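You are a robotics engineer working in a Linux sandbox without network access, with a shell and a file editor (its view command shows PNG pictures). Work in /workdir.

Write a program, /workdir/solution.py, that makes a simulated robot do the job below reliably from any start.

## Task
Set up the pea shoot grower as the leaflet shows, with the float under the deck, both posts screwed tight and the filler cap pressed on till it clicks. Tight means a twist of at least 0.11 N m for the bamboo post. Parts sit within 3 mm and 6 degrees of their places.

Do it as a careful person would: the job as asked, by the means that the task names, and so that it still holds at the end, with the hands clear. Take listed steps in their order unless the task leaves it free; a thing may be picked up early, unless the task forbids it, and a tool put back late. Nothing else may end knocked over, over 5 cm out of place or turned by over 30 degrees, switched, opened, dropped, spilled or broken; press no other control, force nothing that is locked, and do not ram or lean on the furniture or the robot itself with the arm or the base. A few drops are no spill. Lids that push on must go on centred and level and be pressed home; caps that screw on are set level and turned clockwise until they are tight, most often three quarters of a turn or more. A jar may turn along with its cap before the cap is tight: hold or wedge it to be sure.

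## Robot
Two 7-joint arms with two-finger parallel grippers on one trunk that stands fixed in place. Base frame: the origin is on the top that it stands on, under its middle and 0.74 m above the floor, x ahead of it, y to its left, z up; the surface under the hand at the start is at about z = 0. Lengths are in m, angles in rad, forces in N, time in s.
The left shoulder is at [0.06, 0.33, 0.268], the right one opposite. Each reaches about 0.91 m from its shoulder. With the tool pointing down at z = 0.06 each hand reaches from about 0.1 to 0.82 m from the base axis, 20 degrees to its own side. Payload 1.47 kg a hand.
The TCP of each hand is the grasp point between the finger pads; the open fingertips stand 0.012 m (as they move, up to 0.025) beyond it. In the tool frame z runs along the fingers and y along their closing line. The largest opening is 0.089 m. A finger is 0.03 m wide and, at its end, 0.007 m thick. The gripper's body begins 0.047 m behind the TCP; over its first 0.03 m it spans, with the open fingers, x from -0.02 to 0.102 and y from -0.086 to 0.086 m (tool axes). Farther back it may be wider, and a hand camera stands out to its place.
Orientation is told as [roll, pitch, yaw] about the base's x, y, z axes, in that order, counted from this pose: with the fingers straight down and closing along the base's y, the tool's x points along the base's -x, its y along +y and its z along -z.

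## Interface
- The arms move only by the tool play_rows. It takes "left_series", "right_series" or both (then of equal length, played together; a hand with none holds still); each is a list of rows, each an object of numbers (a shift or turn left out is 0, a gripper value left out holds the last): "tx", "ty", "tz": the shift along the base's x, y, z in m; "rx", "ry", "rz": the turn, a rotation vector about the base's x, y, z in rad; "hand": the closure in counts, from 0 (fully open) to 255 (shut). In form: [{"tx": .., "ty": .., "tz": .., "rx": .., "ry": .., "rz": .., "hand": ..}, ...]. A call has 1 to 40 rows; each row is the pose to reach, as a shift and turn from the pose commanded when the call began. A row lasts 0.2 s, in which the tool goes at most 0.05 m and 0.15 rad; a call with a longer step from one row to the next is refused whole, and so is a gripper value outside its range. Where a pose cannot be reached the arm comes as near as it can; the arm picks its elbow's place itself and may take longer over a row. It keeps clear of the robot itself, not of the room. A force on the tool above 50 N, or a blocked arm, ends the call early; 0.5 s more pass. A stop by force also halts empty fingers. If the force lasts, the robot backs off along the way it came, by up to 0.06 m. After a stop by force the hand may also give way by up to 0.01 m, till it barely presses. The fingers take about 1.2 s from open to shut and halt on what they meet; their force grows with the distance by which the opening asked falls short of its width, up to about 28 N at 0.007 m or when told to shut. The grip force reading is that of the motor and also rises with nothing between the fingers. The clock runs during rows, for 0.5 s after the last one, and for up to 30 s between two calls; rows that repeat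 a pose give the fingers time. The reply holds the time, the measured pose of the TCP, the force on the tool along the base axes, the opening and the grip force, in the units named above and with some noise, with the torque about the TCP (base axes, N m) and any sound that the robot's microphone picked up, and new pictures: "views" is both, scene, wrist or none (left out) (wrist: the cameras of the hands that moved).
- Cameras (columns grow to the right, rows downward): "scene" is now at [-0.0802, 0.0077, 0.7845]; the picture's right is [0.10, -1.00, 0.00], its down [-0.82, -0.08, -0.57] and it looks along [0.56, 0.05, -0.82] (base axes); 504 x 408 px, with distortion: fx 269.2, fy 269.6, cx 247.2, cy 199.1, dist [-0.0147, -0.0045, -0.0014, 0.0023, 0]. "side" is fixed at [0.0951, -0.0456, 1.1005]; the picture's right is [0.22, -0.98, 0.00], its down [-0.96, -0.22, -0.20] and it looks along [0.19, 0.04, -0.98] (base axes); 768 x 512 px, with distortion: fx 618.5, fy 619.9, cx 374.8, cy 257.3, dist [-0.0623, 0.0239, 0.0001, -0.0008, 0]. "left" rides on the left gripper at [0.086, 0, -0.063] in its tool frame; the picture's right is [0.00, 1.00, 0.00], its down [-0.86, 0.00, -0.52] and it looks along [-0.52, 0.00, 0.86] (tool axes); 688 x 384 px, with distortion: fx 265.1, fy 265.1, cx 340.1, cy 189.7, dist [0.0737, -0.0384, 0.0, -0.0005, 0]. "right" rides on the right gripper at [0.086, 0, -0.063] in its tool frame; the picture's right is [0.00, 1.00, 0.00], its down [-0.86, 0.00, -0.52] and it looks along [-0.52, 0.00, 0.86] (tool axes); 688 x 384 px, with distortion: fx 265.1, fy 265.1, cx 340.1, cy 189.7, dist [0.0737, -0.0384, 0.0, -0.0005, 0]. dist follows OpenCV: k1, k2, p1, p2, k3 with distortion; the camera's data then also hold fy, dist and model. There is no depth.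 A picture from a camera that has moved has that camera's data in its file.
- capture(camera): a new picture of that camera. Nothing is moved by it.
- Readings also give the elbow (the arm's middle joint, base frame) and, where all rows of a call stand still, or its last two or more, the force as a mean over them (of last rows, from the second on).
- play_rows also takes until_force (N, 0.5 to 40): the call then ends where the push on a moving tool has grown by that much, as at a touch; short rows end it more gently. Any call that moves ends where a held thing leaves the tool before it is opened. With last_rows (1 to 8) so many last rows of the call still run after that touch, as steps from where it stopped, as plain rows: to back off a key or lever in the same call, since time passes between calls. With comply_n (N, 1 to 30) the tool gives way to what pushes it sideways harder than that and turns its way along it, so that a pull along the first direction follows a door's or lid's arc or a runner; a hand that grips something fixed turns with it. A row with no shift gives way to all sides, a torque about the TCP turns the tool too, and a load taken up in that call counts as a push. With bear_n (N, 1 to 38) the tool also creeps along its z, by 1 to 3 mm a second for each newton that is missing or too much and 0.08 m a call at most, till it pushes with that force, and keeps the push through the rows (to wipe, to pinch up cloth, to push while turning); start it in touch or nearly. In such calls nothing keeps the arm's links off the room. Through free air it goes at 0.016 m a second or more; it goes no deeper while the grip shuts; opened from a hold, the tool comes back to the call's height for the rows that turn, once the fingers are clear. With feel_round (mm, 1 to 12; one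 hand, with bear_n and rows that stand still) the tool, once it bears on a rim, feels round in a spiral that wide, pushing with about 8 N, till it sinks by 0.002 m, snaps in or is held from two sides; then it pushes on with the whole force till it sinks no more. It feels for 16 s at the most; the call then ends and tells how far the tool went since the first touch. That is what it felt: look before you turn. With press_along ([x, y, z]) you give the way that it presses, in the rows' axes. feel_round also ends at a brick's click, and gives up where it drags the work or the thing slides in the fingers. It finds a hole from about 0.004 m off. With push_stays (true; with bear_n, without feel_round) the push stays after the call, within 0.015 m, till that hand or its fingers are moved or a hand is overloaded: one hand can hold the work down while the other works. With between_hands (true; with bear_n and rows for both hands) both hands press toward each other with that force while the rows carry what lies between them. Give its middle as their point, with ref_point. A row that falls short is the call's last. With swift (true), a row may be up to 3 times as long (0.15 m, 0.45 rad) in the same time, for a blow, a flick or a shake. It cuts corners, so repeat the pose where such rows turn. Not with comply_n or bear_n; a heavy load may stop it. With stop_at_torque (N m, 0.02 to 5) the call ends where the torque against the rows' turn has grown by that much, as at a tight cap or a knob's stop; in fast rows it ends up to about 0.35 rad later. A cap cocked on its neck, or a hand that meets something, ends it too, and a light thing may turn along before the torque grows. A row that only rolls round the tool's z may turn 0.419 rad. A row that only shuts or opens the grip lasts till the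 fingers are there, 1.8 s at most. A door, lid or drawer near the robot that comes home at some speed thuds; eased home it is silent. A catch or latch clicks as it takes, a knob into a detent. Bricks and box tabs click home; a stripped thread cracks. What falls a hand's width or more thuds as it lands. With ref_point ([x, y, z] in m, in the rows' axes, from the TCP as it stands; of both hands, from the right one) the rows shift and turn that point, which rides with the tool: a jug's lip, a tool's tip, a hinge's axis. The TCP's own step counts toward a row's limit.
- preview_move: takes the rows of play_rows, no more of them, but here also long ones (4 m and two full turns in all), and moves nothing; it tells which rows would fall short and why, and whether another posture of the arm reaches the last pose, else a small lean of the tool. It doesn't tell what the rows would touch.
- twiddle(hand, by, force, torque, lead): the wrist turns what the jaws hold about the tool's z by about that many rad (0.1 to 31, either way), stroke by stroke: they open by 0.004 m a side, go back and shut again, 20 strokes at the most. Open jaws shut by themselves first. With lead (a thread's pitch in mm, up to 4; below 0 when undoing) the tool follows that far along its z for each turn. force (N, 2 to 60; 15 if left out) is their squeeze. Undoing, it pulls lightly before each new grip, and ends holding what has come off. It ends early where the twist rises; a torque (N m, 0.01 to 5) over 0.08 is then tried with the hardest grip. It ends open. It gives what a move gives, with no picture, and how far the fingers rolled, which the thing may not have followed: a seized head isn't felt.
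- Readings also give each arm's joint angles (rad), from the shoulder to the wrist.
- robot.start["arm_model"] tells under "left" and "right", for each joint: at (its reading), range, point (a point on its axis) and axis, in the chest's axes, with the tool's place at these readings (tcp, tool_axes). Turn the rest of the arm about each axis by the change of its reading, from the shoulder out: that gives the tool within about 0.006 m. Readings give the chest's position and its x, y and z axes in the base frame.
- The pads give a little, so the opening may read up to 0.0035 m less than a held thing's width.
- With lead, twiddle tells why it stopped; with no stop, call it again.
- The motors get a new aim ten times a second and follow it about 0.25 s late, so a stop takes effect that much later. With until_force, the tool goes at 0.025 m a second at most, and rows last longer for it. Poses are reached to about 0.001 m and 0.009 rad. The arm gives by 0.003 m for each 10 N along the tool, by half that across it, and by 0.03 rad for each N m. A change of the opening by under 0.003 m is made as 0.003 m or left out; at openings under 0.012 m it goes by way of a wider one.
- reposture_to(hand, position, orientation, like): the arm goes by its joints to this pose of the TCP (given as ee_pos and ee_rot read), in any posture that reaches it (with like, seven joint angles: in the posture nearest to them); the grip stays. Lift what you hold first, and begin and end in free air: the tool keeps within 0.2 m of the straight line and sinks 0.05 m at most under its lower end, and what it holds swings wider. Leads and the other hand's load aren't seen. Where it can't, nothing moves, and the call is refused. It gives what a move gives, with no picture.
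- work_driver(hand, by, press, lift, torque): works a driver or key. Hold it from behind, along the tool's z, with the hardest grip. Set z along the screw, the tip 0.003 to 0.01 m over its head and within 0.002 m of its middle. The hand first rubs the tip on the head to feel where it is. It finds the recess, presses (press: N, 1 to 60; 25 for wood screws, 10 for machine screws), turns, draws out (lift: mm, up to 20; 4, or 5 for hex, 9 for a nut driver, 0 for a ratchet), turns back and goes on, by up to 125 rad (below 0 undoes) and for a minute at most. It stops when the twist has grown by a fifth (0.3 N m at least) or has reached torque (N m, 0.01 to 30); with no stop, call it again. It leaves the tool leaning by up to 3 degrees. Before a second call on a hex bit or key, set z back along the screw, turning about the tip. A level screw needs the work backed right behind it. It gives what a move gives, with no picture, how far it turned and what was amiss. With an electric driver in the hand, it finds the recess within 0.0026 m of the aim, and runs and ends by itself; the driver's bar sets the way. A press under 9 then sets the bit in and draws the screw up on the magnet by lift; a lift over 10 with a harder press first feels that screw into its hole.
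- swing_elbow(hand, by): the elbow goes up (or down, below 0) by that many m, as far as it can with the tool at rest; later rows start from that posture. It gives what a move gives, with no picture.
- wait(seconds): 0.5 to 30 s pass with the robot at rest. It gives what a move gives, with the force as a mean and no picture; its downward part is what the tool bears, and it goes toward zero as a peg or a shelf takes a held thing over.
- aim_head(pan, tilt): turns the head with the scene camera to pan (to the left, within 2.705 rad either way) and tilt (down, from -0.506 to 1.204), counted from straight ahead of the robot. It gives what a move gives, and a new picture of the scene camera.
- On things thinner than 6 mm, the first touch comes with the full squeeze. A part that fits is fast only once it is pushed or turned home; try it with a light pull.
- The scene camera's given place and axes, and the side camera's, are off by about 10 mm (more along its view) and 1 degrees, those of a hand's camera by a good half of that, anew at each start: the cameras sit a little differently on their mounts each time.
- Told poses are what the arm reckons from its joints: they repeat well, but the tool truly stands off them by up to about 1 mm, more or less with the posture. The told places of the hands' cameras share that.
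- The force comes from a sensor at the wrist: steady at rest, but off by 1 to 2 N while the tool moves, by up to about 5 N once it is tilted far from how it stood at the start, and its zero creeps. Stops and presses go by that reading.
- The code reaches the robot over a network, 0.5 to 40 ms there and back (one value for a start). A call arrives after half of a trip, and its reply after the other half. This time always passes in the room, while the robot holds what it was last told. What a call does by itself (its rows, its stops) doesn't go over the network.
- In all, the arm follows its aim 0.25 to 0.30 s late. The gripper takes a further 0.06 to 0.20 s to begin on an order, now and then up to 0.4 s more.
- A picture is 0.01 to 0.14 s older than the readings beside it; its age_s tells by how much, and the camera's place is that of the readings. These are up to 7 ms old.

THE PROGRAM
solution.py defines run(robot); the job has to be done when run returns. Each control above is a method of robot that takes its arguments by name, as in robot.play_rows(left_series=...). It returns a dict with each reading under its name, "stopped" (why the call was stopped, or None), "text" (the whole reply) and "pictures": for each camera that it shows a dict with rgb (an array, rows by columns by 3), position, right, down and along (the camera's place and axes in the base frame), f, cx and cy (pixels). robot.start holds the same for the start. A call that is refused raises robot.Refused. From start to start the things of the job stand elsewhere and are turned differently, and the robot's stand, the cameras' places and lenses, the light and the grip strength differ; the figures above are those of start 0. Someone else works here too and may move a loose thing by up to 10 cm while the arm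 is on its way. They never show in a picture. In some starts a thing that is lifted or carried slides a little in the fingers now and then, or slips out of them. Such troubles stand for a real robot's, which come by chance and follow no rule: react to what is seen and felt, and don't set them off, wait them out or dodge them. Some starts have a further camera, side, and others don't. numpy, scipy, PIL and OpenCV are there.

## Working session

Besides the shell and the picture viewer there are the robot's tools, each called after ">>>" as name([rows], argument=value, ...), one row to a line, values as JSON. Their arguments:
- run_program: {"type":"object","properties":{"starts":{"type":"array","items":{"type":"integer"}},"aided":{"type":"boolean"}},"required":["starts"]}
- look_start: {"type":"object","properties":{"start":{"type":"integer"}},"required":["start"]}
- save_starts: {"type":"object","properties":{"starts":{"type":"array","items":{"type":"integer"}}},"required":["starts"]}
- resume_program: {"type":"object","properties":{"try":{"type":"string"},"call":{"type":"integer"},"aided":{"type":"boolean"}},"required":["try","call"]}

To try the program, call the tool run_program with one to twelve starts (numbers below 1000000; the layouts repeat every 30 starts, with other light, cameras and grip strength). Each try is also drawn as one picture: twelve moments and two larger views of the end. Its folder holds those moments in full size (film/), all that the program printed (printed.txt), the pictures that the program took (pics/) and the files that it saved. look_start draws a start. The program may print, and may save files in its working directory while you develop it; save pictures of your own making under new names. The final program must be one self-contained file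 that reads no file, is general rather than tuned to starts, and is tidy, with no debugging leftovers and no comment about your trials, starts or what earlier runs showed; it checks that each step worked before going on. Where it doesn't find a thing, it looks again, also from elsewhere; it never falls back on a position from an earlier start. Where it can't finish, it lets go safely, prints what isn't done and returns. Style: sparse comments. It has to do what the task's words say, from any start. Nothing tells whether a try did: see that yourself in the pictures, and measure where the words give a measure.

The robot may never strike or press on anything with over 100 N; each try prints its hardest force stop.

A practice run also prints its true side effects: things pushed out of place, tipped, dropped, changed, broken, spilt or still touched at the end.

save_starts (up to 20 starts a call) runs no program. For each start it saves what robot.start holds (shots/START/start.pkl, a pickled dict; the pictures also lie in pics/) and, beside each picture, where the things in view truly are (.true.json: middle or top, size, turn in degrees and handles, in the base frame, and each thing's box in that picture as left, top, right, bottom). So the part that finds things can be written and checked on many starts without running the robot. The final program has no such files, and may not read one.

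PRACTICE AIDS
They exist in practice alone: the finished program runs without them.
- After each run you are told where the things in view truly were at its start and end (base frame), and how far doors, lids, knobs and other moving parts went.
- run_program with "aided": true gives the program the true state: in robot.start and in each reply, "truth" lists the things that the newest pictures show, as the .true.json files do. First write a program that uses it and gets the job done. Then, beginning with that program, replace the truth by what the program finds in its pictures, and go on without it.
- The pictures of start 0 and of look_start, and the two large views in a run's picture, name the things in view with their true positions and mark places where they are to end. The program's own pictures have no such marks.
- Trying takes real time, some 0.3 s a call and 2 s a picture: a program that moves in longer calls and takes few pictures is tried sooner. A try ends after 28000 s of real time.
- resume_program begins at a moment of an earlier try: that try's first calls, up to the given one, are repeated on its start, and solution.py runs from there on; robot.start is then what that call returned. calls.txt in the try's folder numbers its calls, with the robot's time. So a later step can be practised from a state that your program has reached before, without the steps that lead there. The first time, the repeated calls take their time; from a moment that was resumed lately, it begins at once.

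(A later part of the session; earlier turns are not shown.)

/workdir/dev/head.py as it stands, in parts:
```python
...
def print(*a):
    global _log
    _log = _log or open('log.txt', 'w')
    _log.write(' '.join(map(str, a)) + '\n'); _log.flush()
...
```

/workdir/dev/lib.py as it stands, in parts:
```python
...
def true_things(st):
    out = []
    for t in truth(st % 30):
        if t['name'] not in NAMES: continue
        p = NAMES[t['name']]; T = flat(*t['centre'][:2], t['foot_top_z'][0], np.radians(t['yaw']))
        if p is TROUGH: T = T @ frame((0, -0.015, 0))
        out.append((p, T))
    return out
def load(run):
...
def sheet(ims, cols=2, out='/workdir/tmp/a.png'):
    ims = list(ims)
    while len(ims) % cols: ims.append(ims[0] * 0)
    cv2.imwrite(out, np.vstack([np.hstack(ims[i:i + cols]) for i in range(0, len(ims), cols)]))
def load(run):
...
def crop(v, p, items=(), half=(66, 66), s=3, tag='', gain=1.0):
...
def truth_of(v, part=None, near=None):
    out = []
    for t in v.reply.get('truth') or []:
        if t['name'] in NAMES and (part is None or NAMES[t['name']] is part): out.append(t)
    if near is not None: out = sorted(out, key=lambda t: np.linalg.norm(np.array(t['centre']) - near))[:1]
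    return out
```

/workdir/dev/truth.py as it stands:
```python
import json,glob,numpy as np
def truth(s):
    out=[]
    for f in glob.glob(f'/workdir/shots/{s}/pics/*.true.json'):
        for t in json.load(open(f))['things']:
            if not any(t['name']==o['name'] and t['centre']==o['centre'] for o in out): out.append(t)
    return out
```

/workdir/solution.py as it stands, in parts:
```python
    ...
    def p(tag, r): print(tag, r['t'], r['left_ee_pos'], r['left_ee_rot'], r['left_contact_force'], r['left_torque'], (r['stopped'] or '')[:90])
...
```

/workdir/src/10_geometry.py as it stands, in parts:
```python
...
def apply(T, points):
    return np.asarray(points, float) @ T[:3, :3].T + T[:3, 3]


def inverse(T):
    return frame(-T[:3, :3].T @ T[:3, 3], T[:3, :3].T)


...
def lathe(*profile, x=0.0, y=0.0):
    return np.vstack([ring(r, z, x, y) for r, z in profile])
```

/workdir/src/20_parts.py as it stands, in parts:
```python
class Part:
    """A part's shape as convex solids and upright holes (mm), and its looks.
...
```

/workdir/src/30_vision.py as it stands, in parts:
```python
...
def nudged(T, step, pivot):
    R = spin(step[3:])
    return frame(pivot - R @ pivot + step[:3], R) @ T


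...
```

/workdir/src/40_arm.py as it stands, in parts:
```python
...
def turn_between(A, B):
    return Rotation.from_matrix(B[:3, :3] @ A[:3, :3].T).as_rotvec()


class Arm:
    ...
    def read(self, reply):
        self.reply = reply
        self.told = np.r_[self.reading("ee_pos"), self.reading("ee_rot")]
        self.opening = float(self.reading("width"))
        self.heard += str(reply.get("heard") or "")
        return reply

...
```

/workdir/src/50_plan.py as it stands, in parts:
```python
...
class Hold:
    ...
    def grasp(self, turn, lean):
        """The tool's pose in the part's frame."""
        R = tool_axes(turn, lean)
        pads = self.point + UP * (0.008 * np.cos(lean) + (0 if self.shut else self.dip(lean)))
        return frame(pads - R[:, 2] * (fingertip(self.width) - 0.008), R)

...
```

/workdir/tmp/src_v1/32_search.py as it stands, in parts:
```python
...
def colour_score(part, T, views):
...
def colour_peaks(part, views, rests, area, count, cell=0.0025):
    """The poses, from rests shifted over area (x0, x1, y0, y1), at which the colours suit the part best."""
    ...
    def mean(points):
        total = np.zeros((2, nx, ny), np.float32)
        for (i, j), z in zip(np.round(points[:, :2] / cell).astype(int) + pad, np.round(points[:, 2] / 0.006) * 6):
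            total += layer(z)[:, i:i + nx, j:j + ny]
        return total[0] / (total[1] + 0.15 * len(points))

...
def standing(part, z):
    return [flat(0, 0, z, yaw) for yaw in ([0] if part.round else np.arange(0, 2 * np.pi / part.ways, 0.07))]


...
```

View /workdir/tmp/a.png

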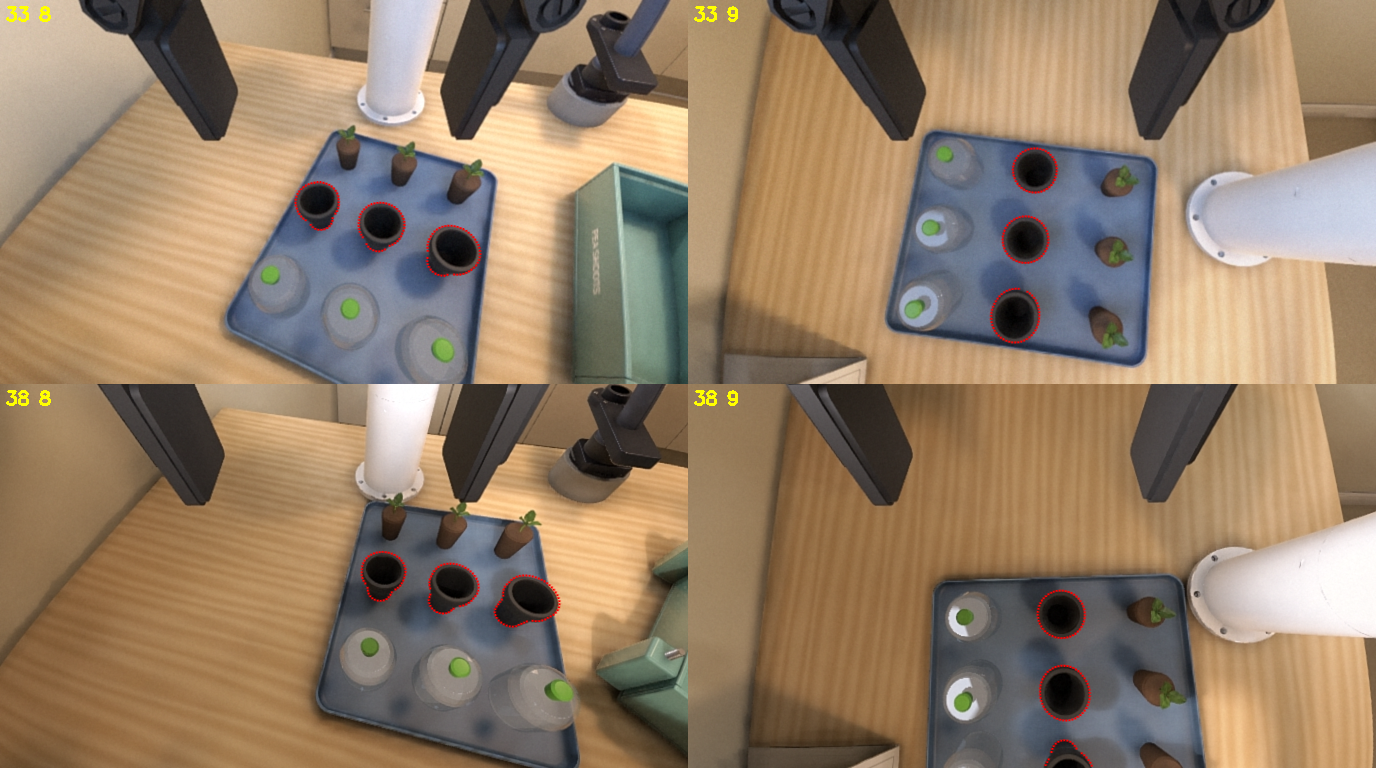

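```bash
cd /workdir; cat > tmp/sv.py <<'E'
exec(open('/workdir/dev/lib.py').read())
import os
from multiprocessing import Pool
RUNS=[r for r in sorted(os.listdir('/workdir/runs')) if r[:3] in ('015','016')]
def one(a):
    run,variant=a
    part=VAR[variant]
    V=load(run); st=int(run.split('start')[1])
    base=[p for p in HOLDS if p.name==part.name][0]
    side='left' if base in KIT['left'] else 'right'; sign=1 if side=='left' else -1
    vs=[v for v in V[:22] if v.side==side and abs(v.tool[1,3])>0.3][:2]
    tt=[T for p,T in true_things(st) if p is base]
    rests=[T for z in HEIGHTS.get(base,(0.004,)) for T in standing(part,z)]
    pk=colour_peaks(part,vs,rests,(0.1,0.6,*sorted((-0.05*sign,0.68*sign))),len(tt)+3)
    return [(int(np.argmin([gap(T,p) for p in pk])),round(min(gap(T,p) for p in pk)*1000)) for T in tt], round(float(np.mean([colour_score(part,T,vs) for T in tt])),2)
VAR={'old':POT,
 'rim':Part("pot", POT.solids[::-1],(-0.16,-0.32,-2.0),(0.16,0.2,0.7),POT.hue),
 'dark':Part("pot", POT.solids,(-0.2,-0.33,-2.6),(0.2,0.25,0.8),POT.hue),
 'rimdark':Part("pot", POT.solids[::-1],(-0.2,-0.33,-2.5),(0.2,0.25,0.8),POT.hue),
 'rimdark2':Part("pot", POT.solids[::-1],(-0.2,-0.33,-2.3),(0.2,0.25,0.7),POT.hue)}
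if __name__=='__main__':
  with Pool(4) as P:
    for k in VAR:
        R=P.map(one,[(r,k) for r in RUNS])
        print(k,' '.join(','.join('%d:%d'%x for x in r[0])+'/%.2f'%r[1] for r in R))
E
nproc; time python3 tmp/sv.py
```

```text
2
old 2:7,1:2,0:0/0.27 1:4,0:6,2:5/0.29 2:7,0:2,1:7/0.32 2:7,0:4,3:8/0.31 2:4,0:2,1:3/0.32 1:8,0:4,2:2/0.33 3:9,2:3,5:9/0.30 0:8,1:7,2:10/0.29 2:12,1:3,0:4/0.31 1:14,2:5,0:4/0.31 2:2,1:1,0:1/0.30
rim 0:6,1:6,2:4/0.23 0:7,1:5,2:6/0.22 0:6,1:4,2:6/0.32 0:5,2:3,1:4/0.27 0:7,1:5,2:6/0.23 0:6,1:7,2:7/0.18 0:6,1:6,2:4/0.27 1:4,2:6,0:7/0.24 2:9,0:6,1:5/0.19 0:10,2:9,1:7/0.21 1:6,0:7,2:5/0.23
dark 2:8,1:5,0:6/0.28 2:13,0:6,1:6/0.27 2:10,1:2,0:7/0.31 2:6,0:6,1:7/0.28 2:5,1:5,0:9/0.29 2:8,0:6,1:7/0.29 2:10,1:5,0:9/0.29 0:8,1:7,2:11/0.24 2:9,1:7,0:8/0.23 2:10,3:4,0:6/0.26 2:5,1:2,0:6/0.26
rimdark 4:10,2:11,1:7/0.12 3:11,2:9,1:11/0.12 0:6,2:9,1:9/0.18 0:9,4:10,1:9/0.15 0:10,3:9,1:9/0.13 3:10,4:9,5:11/0.10 0:6,3:10,2:9/0.15 0:9,2:6,1:7/0.14 2:9,1:10,0:10/0.10 5:11,1:13,4:10/0.12 2:10,0:9,4:10/0.13
rimdark2 0:9,1:8,2:7/0.13 3:12,0:9,2:11/0.13 0:6,1:9,2:9/0.19 0:7,1:9,2:9/0.16 0:10,2:9,1:10/0.13 3:10,1:11,4:11/0.10 0:6,3:10,2:9/0.16 1:9,2:6,0:7/0.14 2:9,0:10,1:9/0.10 5:11,2:11,1:9/0.12 1:10,0:9,4:10/0.13
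real	0m15.773s
user	0m20.190s
sys	0m10.080s
```

```bash
cd /workdir; cat > tmp/dg.py <<'E'
exec(open('/workdir/dev/lib.py').read())
import re
GLASS=Part("dome",[lathe((30.5,0),(30.5,45))],DOME.colour,DOME.spread,(0.5,0.5,0.5))
ims=[]
for run in ['016_start34','016_start33','016_start37','016_start49']:
    V=load(run)
    L=open(f'/workdir/runs/{run}/log.txt').read()
    for seg in L.split('== dome')[1:]:
        seg=seg.split('== ')[0]
        for m in re.finditer(r'view (\d+).*\n  in hand',seg):
            v=V[int(m.group(1))]
            t=truth_of(v,DOME,v.tool[:3,3]-[0,0,0.05])[0]
            loc=apply(inverse(v.tool),t['centre'])*1000
            h=HOLDS[DOME]; T0=v.tool@inverse(h.grasp(0,0)); axes=v.tool[:3,:3]; pivot=apply(T0,h.point+UP*0.008)
            T,s=fit(DOME,T0,[v],[MM,MM/2,MM,0,0,0],(8,5,3,2,2),pivot,axes)
            G,g=fit(GLASS,T,[v],[0,0,0,0.04,0.04,0],(8,5,3,2,2),pivot,axes)
            f=lambda T:(apply(inverse(v.tool)@T,[0,0,.039])*1000).round(1)
            print(run,m.group(1),'true',loc.round(1),t['tilt'],'knob',f(T),'%.2f'%s,'glass',f(G),np.degrees(axes.T@turn_between(T,G)).round(1),'%.2f'%g)
            if len(ims)==0 or ims[-1][0]!=run: ims.append((run,crop(v,t['centre'],[(DOME,G),(GLASS,G)],half=(75,92),s=3.5,tag=f'{run} {m.group(1)} tilt {t["tilt"]}',gain=1.2)))
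sheet([i for _,i in ims],2)
E
python3 tmp/dg.py
```

```text
016_start34 71 true [ 0.1 -1.5 50.9] 3 knob [-0.  -0.2 52.1] 0.58 glass [-0.5 -0.  52.1] [-0.3 -0.7 -0. ] 0.25
016_start34 72 true [-0.  -1.2 50.2] 3 knob [-0.  -0.2 52.1] 0.54 glass [-0.5  0.  52.1] [-0.3 -0.7 -0. ] 0.28
016_start34 73 true [ 0.6 -1.4 51.2] 3 knob [-0.  -0.2 52.1] 0.58 glass [-0.5 -0.  52.1] [-0.3 -0.8 -0. ] 0.27
016_start34 74 true [ 0.7 -1.1 50.3] 3 knob [ 0.  -0.2 52.1] 0.54 glass [-0.4 -0.2 52.1] [-0.  -0.7  0. ] 0.30
016_start34 81 true [-0.  -1.5 50.4] 3 knob [-0.4 -0.2 51.7] 0.54 glass [-1.2 -0.1 51.7] [-0.1 -1.3 -0. ] 0.25
016_start34 84 true [-0.6 -0.6 51.2] 0 knob [ 0.1  0.1 52.2] 0.61 glass [-0.5  0.  52.2] [ 0.1 -1.  -0. ] 0.48
016_start34 87 true [-1.   0.3 51.2] 0 knob [-0.4  0.  51.7] 0.64 glass [-1.4  0.1 51.7] [-0.  -1.6 -0. ] 0.26
016_start33 92 true [-0.4  1.2 53.5] 0 knob [ 0.4  0.1 52.4] 0.85 glass [-0.   0.1 52.4] [-0.1 -0.6 -0. ] 0.39
016_start33 95 true [-1.7 -0.1 52.7] 0 knob [-0.2  0.  51.7] 1.00 glass [-0.8  0.2 51.7] [-0.3 -1.   0. ] 0.36
016_start33 98 true [-0.3  0.3 52.1] 1 knob [-0.2 -0.  51.9] 0.72 glass [-1.  -0.2 51.9] [ 0.3 -1.3 -0. ] 0.49
016_start37 73 true [ 0.5  0.4 52.9] 0 knob [ 0.2  0.1 52.3] 0.76 glass [-0.4  0.1 52.3] [ 0.1 -1.   0. ] 0.33
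016_start37 76 true [-0.7  1.1 51.8] 0 knob [-0.1  0.  51.8] 0.67 glass [-0.3  0.1 51.8] [-0.1 -0.4  0. ] 0.43
016_start37 79 true [ 1.4  0.8 50.8] 2 knob [-0.   0.2 52.1] 0.59 glass [-0.2  1.7 52.1] [-2.4 -0.3  0. ] 0.45
016_start49 64 true [-1.9  0.4 52.4] 0 knob [ 0.1 -0.  52.1] 0.93 glass [-0.5 -0.1 52.1] [ 0.2 -0.9 -0. ] 0.46
016_start49 67 true [-0.1 -0.6 51.6] 0 knob [ 0.5  0.  52.6] 0.85 glass [ 0.3 -0.1 52.6] [ 0.2 -0.3  0. ] 0.44
016_start49 70 true [-1.2  1.2 51. ] 0 knob [-0.1  0.1 51.9] 0.74 glass [-0.2  0.1 51.9] [-0.  -0.3  0. ] 0.50
```

View /workdir/tmp/a.png

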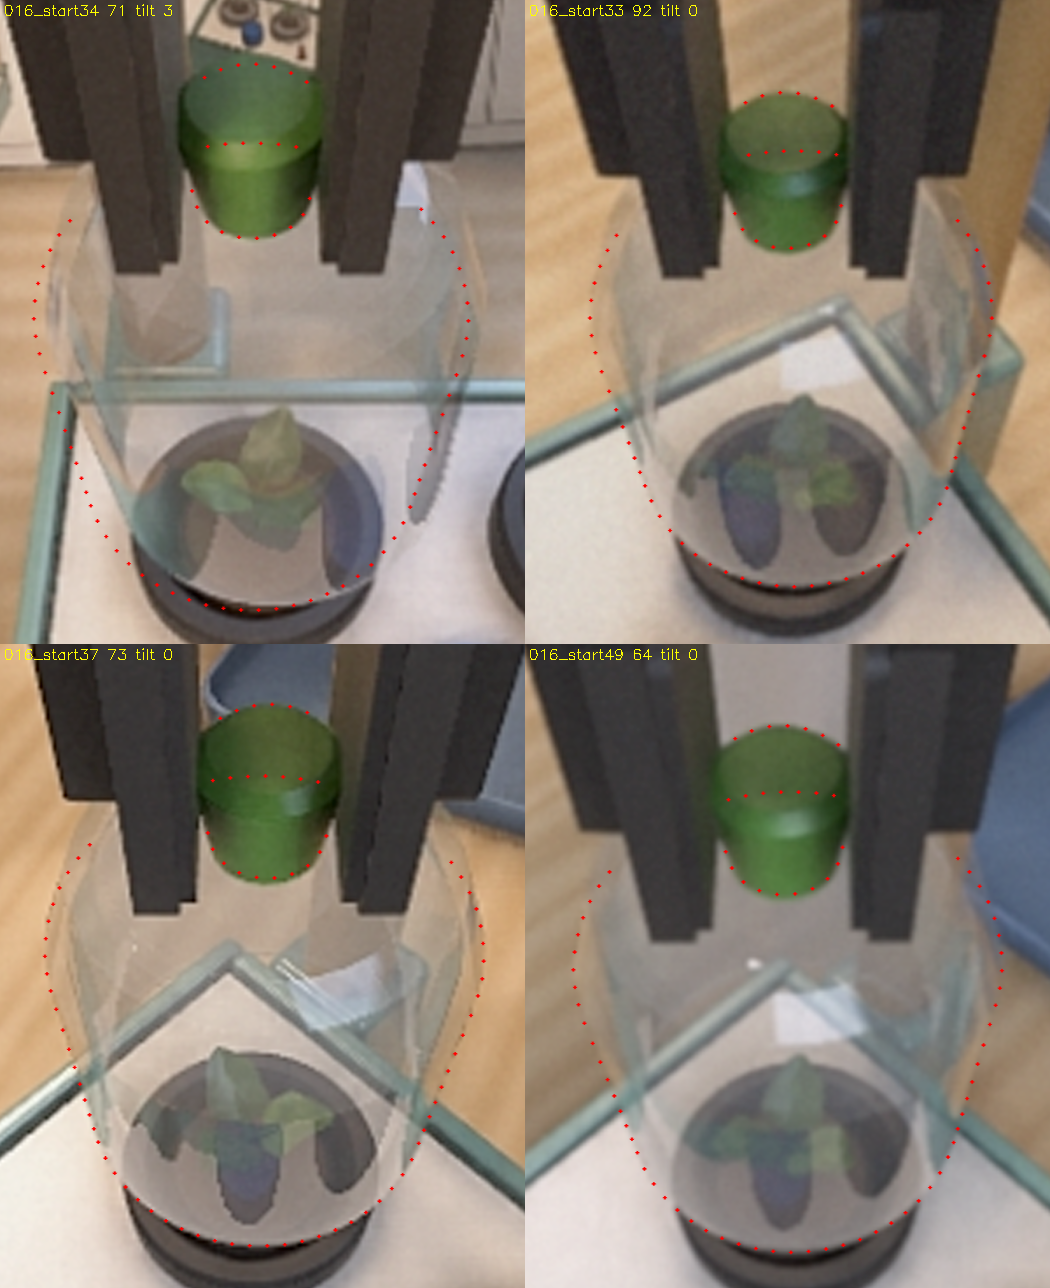

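```bash
cd /workdir; cat > tmp/dg.py <<'E'
exec(open('/workdir/dev/lib.py').read())
import re
G_=[Part("dome",[lathe((30.3,0.6),(30.5,45))],DOME.colour,DOME.spread,h) for h in [(0.5,0.5,0.5),(-1,0,2.5),(-2,0,4)]]
for run in ['016_start34','016_start33','016_start37','016_start49','015_start0','015_start31']:
    V=load(run)
    L=open(f'/workdir/runs/{run}/log.txt').read()
    for seg in L.split('== dome')[1:]:
        seg=seg.split('== ')[0]
        for m in re.finditer(r'view (\d+).*\n  in hand',seg):
            v=V[int(m.group(1))]
            t=(truth_of(v,DOME,v.tool[:3,3]-[0,0,0.05]) or [dict(centre=v.tool[:3,3],tilt=-1)])[0]
            loc=apply(inverse(v.tool),t['centre'])*1000
            h=HOLDS[DOME]; T0=v.tool@inverse(h.grasp(0,0)); axes=v.tool[:3,:3]; pivot=apply(T0,h.point+UP*0.008)
            T,s=fit(DOME,T0,[v],[MM,MM/2,MM,0,0,0],(8,5,3,2,2),pivot,axes)
            o=''
            for GL in G_:
                R=sorted((fit(GL,nudged(T,np.r_[0,0,0,axes[:,0]*r],pivot),[v],[0,0,0,0.02,0.02,0],(4,3,2,2),pivot,axes) for r in (0,-.04,.04,-.08,.08)),key=lambda r:-r[1])
                G,g=R[0]; other=max([s for P,s in R if np.linalg.norm(turn_between(P,G))>0.015],default=0)
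                o+=' | %s %.2f/%.2f'%(np.degrees(axes.T@turn_between(T,G)).round(1)[:2],g,other)
            print(run[-7:],m.group(1),'true',loc.round(1)[:2],t['tilt'],o)
E
python3 tmp/dg.py
```

```text
start34 71 true [ 0.1 -1.5] 3  | [ 3.1 -0.9] 0.34/0.24 | [ 2.8 -0.9] 0.42/0.27 | [ 2.8 -0.9] 0.46/0.30
start34 72 true [-0.  -1.2] 3  | [ 3.7 -0.7] 0.33/0.27 | [ 3.1 -0.8] 0.39/0.33 | [ 2.7 -0.9] 0.43/0.38
start34 73 true [ 0.6 -1.4] 3  | [ 3.6 -0.7] 0.33/0.25 | [ 3.  -0.8] 0.38/0.29 | [ 2.6 -0.8] 0.44/0.37
start34 74 true [ 0.7 -1.1] 3  | [ 3.1 -0.5] 0.32/0.28 | [ 2.8 -0.5] 0.44/0.36 | [ 2.4 -0.5] 0.50/0.40
start34 81 true [-0.  -1.5] 3  | [ 3.6 -0.2] 0.29/0.21 | [ 2.8 -0.4] 0.34/0.30 | [ 2.7 -0.4] 0.41/0.32
start34 84 true [-0.6 -0.6] 0  | [ 0.1 -0.6] 0.48/0.39 | [ 0.  -0.6] 0.44/0.37 | [ 0.  -0.6] 0.44/0.39
start34 87 true [-1.   0.3] 0  | [-0.  -1.2] 0.28/0.23 | [-0.  -1.2] 0.28/0.20 | [-0.  -1.2] 0.27/0.21
start33 92 true [-0.4  1.2] 0  | [-0.1 -0.3] 0.39/0.22 | [-0.1 -0.3] 0.38/0.24 | [-0.1 -0.3] 0.38/0.30
start33 95 true [-1.7 -0.1] 0  | [-0.2 -0.6] 0.37/0.33 | [-0.3 -0.6] 0.38/0.35 | [-0.3 -0.6] 0.40/0.37
start33 98 true [-0.3  0.3] 1  | [ 0.6 -0.8] 0.51/0.31 | [ 0.3 -0.9] 0.54/0.37 | [ 0.3 -0.9] 0.57/0.41
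start37 73 true [0.5 0.4] 0  | [ 0.  -0.6] 0.33/0.22 | [ 0.  -0.6] 0.37/0.32 | [ 0.  -0.6] 0.39/0.36
start37 76 true [-0.7  1.1] 0  | [-0. -0.] 0.44/0.35 | [-0. -0.] 0.47/0.35 | [-0. -0.] 0.49/0.39
start37 79 true [1.4 0.8] 2  | [-2.4  0. ] 0.45/0.32 | [-2.4  0. ] 0.54/0.39 | [-2.4  0. ] 0.59/0.41
start49 64 true [-1.9  0.4] 0  | [ 0.2 -0.6] 0.46/0.37 | [ 0.2 -0.5] 0.47/0.31 | [ 0.2 -0.6] 0.50/0.35
start49 67 true [-0.1 -0.6] 0  | [0.2 0. ] 0.45/0.21 | [0.1 0. ] 0.41/0.23 | [0.1 0.1] 0.39/0.26
start49 70 true [-1.2  1.2] 0  | [-0.1  0. ] 0.48/0.34 | [0.1 0.1] 0.42/0.34 | [0.1 0.1] 0.41/0.34
_start0 65 true [0. 0.] -1  | [ 0.6 -0.4] 0.44/0.22 | [ 0.6 -0.4] 0.50/0.31 | [ 0.1 -0.4] 0.54/0.34
_start0 66 true [0. 0.] -1  | [ 4.5 -0. ] 0.17/0.16 | [-0.  -0.6] 0.29/0.25 | [-2.1 -0.3] 0.33/0.32
_start0 67 true [0. 0.] -1  | [-0.3 -0.1] 0.20/0.16 | [-0.2 -0.2] 0.30/0.21 | [-0.3 -0.1] 0.34/0.26
_start0 68 true [0. 0.] -1  | [-0.3 -0. ] 0.18/0.17 | [-0.2 -0.2] 0.27/0.24 | [-0.2 -0.2] 0.29/0.27
_start0 75 true [0. 0.] -1  | [-0.2 -0.5] 0.42/0.28 | [-0.1 -0.5] 0.47/0.32 | [-0.1 -0.5] 0.51/0.35
_start0 78 true [0. 0.] -1  | [ 0.2 -0.5] 0.49/0.40 | [ 0.1 -0.5] 0.54/0.27 | [ 0.1 -0.5] 0.55/0.38
_start0 81 true [ 0. -0.] -1  | [-0.  -0.5] 0.27/0.20 | [ 0.  -0.5] 0.33/0.26 | [ 0.  -0.5] 0.34/0.28
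start31 63 true [0. 0.] -1  | [0.9 0.2] 0.35/0.14 | [1.  0.2] 0.43/0.22 | [0.7 0.2] 0.50/0.26
start31 66 true [0. 0.] -1  | [ 0.1 -0.3] 0.70/0.20 | [ 0.1 -0.3] 0.58/0.18 | [-0.2 -0.3] 0.59/0.20
start31 69 true [0. 0.] -1  | [ 0.3 -0.4] 0.60/0.24 | [ 0.3 -0.4] 0.62/0.24 | [ 0.3 -0.4] 0.64/0.26
start31 70 true [0. 0.] -1  | [ 0.3 -0.5] 0.57/0.31 | [ 0.2 -0.6] 0.61/0.36 | [ 0.2 -0.6] 0.61/0.35
start31 71 true [0. 0.] -1  | [ 0.2 -0.7] 0.58/0.30 | [ 0.2 -0.8] 0.62/0.34 | [ 0.3 -0.7] 0.65/0.36
start31 72 true [0. 0.] -1  | [ 0.3 -0.8] 0.56/0.31 | [ 0.2 -0.9] 0.62/0.39 | [ 0.3 -0.8] 0.65/0.39
start31 79 true [-0.  0.] -1  | [-0.5 -0.5] 0.56/0.24 | [-0.3 -0.5] 0.63/0.25 | [-0.3 -0.5] 0.66/0.26
start31 80 true [0. 0.] -1  | [-0.1 -0.7] 0.60/0.30 | [ 0.1 -0.5] 0.60/0.38 | [ 0.1 -0.4] 0.65/0.38
start31 81 true [-0.  0.] -1  | [ 0.1 -0.5] 0.48/0.39 | [ 0.1 -0.5] 0.54/0.33 | [ 0.1 -0.5] 0.56/0.34
start31 82 true [ 0. -0.] -1  | [-0.  -0.8] 0.53/0.28 | [ 0.  -0.8] 0.54/0.32 | [ 0.1 -0.7] 0.52/0.37
start31 89 true [-0.  0.] -1  | [ 0.2 -0.7] 0.56/0.22 | [ 0.2 -0.6] 0.63/0.26 | [ 0.2 -0.6] 0.64/0.28
```

```bash
cd /workdir; python3 - <<'E'
import re,glob,collections,numpy as np
D=collections.defaultdict(list)
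for f in sorted(glob.glob('runs/01[56]*/log.txt')):
    for l in open(f):
        if l.startswith('=='): p=l[3:].strip()
        m=re.match(r'  CHECK free \[(\S+) (\S+) (\S+) \| yaw (\S+) tilt (\S+),(\S+)\] share (\S+)',l)
        if m: cur=[float(x) for x in m.groups()]
        m=re.match(r'  CHECK flat .* share (\S+) colour (\S+)',l)
        if m: D[p].append(cur+[float(x) for x in m.groups()]+[int(f[5:8])])
np.set_printoptions(linewidth=200,suppress=True,precision=2)
for p,a in D.items():
    a=np.array(a)
    if p=='seedling': a=a[a[:,-1]==16]
    print(p,len(a)); print('  mean',a.mean(0)[:-1]); print('  min ',a.min(0)[:-1]); print('  max ',a.max(0)[:-1])
D=collections.defaultdict(list)
for f in sorted(glob.glob('runs/01[56]*/log.txt')):
    for l in open(f):
        if l.startswith('=='): p=l[3:].strip()
        m=re.match(r'  lowered to \[(\S+) (\S+) (\S+)',l)
        if m: D[p].append(float(m.group(3)))
for p in D: print(p,sorted(D[p]))
E
```

```text
float 10
  mean [ 0.14  0.04  0.04  0.    0.17 -0.09  0.83  0.83  0.4 ]
  min  [-0.5  -0.7   0.    0.    0.02 -0.21  0.68  0.67  0.33]
  max  [1.   0.6  0.1  0.   0.36 0.08 0.94 0.94 0.47]
deck 10
  mean [ 0.23 -0.11  1.03 -0.11  0.07 -0.24  0.96  0.91  0.51]
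  min  [-0.3  -1.2   0.5  -0.4  -0.11 -0.39  0.95  0.8   0.26]
  max  [ 0.8   0.7   1.5   0.1   0.24 -0.07  0.97  0.96  0.75]
filler cap 8
  mean [ 0.14 -0.3  -0.32  0.   -0.02 -0.    0.74  0.68  0.41]
  min  [-0.5  -0.6  -0.6  -0.   -0.1  -0.05  0.63  0.63  0.11]
  max  [ 1.2  -0.1  -0.2  -0.    0.03  0.06  0.83  0.77  0.63]
post 32
  mean [-0.14 -0.58  0.07  0.   -0.03 -0.05  0.89  0.89  0.36]
  min  [-2.1  -1.3  -0.1   0.   -0.39 -0.42  0.62  0.63  0.12]
  max  [1.2  0.1  0.3  0.   0.38 0.36 0.99 0.98 0.57]
pot 24
  mean [-0.05  0.13 -0.56  0.    0.   -0.13  0.94  0.91  0.33]
  min  [-1.1  -1.   -1.1  -0.   -0.53 -0.48  0.84  0.78  0.13]
  max  [ 1.    0.8   0.1  -0.    0.61  0.41  1.    1.    0.45]
seedling 14
  mean [-0.46  0.09  0.16  0.   -0.13  0.03  0.72  0.72  0.35]
  min  [-1.9  -1.4   0.    0.   -0.62 -0.44  0.51  0.5   0.22]
  max  [0.4  1.5  0.3  0.   0.1  0.51 0.93 0.95 0.49]
dome 18
  mean [-0.01  0.2   0.02  0.    0.    0.07  1.    0.99  0.56]
  min  [-0.6  -0.4  -0.1  -0.   -0.21 -0.17  0.96  0.96  0.33]
  max  [ 0.6   0.7   0.2  -0.    0.25  0.3   1.    1.    0.74]
rail 6
  mean [ 0.23 -0.37 -0.15 -0.03 -0.12 -0.    0.8   0.77  0.39]
  min  [-0.5  -1.2  -0.7  -0.6  -0.57 -0.08  0.41  0.39  0.17]
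  max  [1.   0.5  0.3  0.2  0.61 0.1  0.98 0.97 0.55]
float [-1.6, -1.3, -1.2, -0.9, -0.7, -0.6, -0.5, -0.4, -0.4, -0.4, -0.3, 0.1, 0.7, 0.9, 14.3, 14.4, 14.5, 14.6, 14.7, 14.7, 15.6, 15.6, 15.6, 15.8, 15.8, 15.9, 16.0, 16.1, 16.2, 16.5]
deck [-0.9, -0.4, 0.0, 0.1, 0.2, 0.6, 0.6, 0.7, 0.7, 0.7, 0.8, 0.9, 1.0, 5.0, 5.2, 5.8, 6.2, 8.5, 9.3]
filler cap [-5.4, -3.8, -3.6, -3.2, -3.2, -2.9, -2.8, -2.7, -2.7, -2.6, -2.6, -2.2, -2.0, -1.9, -1.8, -1.6, -1.3, -1.2, -1.1, -0.8, -0.6, -0.5]
post [0.2, 0.2, 0.4, 0.4, 0.5, 0.5, 0.6, 0.6, 0.6, 0.7, 0.9, 1.2, 1.3, 1.5, 1.5, 1.7, 8.2]
pot [-2.7, -1.2, -1.1, -1.1, -1.0, -1.0, -1.0, -0.9, -0.9, -0.9, -0.6, -0.5, -0.4, -0.3, -0.3, -0.3, -0.1, 0.1, 0.1, 0.2, 0.3, 0.3, 0.4, 0.5, 0.6]
seedling [-6.0, -0.8, -0.6, -0.5, -0.4, -0.4, -0.4, -0.4, -0.3, -0.2, -0.2, -0.2, -0.1, -0.1, -0.0, 0.1, 0.2, 0.2, 0.3, 0.3, 0.4, 0.8, 0.9, 4.3]
dome [-1.2, -0.9, -0.7, -0.6, -0.4, -0.3, -0.3, -0.3, -0.2, -0.2, -0.1, -0.1, -0.1, -0.1, -0.0, 0.5, 0.7, 0.7, 1.1, 3.8, 4.4, 5.3, 12.1, 12.2, 12.3, 12.7, 16.0, 16.1, 16.1, 16.2, 16.3, 16.4, 16.5, 16.6, 16.7]
rail [-1.6, -0.6, -0.4, -0.3, -0.3, -0.0, 0.6, 12.5, 13.2, 14.8, 15.3, 18.4]
```

```bash
cd /workdir; grep -h MOUNT runs/01[56]*/log.txt | sed 's/  */ /g' | awk '{print $2, $(NF-1), $NF}' | awk '{printf "%s %.2f %s; ", $1,$2,$3}'; echo; python3 - <<'E'
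import re,glob,collections,numpy as np
D=collections.defaultdict(list)
for f in sorted(glob.glob('runs/01[56]*/log.txt')):
    prev='';p=''
    for l in open(f):
        if l.startswith('=='): p=l[3:].strip()
        m=re.match(r'  track (\w+) .* share (\S+) moved (\S+)',l)
        if m and (prev.startswith('  in hand') or hov): D[p,m.group(1)].append((float(m.group(2)),float(m.group(3)))); hov=True
        else: hov=False
        prev=l
for k,a in D.items():
    a=np.array(a); print(k,len(a),'share',np.sort(a[:,0])[:5],'moved',np.sort(a[:,1])[-5:])
E
```

```text
right 0.20 2193; left 0.17 2956; right 0.18 2475; left 0.16 2967; right 0.20 2136; left 0.16 2707; right 0.19 2555; left 0.14 2696; right 0.19 2052; left 0.17 2475; right 0.19 2286; left 0.16 2967; right 0.20 2183; left 0.18 2516; right 0.18 1614; left 0.18 1807; right 0.17 2121; left 0.14 2785; right 0.16 2203; left 0.15 2634; right 0.20 2152; left 0.16 2566; 
('float', 'trough') 27 share [0.38 0.38 0.39 0.4  0.4 ] moved [0.7 0.8 0.8 1.1 1.2]
('deck', 'trough') 19 share [0.   0.56 0.58 0.59 0.59] moved [0.6 0.6 0.7 0.8 0.9]
('filler cap', 'trough') 16 share [0.58 0.58 0.65 0.66 0.69] moved [1.  1.  1.1 1.1 1.2]
('filler cap', 'deck') 16 share [0.71 0.77 0.81 0.83 0.86] moved [1.1 1.2 1.2 1.2 1.4]
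('post', 'trough') 17 share [0.7  0.73 0.76 0.79 0.8 ] moved [1.  1.  1.1 1.2 1.3]
('pot', 'trough') 25 share [0.24 0.35 0.61 0.63 0.63] moved [1.6 1.6 1.8 1.9 2. ]
('pot', 'deck') 25 share [0.68 0.68 0.72 0.73 0.75] moved [1.2 1.2 1.4 1.4 1.7]
('seedling', 'trough') 23 share [0.3  0.56 0.57 0.61 0.7 ] moved [1.  1.2 1.5 1.9 2.2]
('seedling', 'deck') 23 share [0. 0. 0. 0. 0.] moved [0.5 0.7 0.8 0.8 0.8]
('seedling', 'pot') 23 share [0.86 0.87 0.89 0.9  0.91] moved [2.  2.1 2.5 2.8 3. ]
('dome', 'trough') 34 share [0.57 0.6  0.64 0.65 0.65] moved [1.  1.  1.1 1.1 1.3]
('dome', 'deck') 34 share [0.   0.   0.   0.   0.35] moved [0.4 0.5 0.5 0.5 0.6]
('dome', 'pot') 34 share [0.46 0.54 0.55 0.58 0.58] moved [0.7 1.2 1.4 1.8 1.9]
('rail', 'trough') 12 share [0.63 0.7  0.82 0.85 0.86] moved [0.5 0.8 1.2 1.2 1.6]
```

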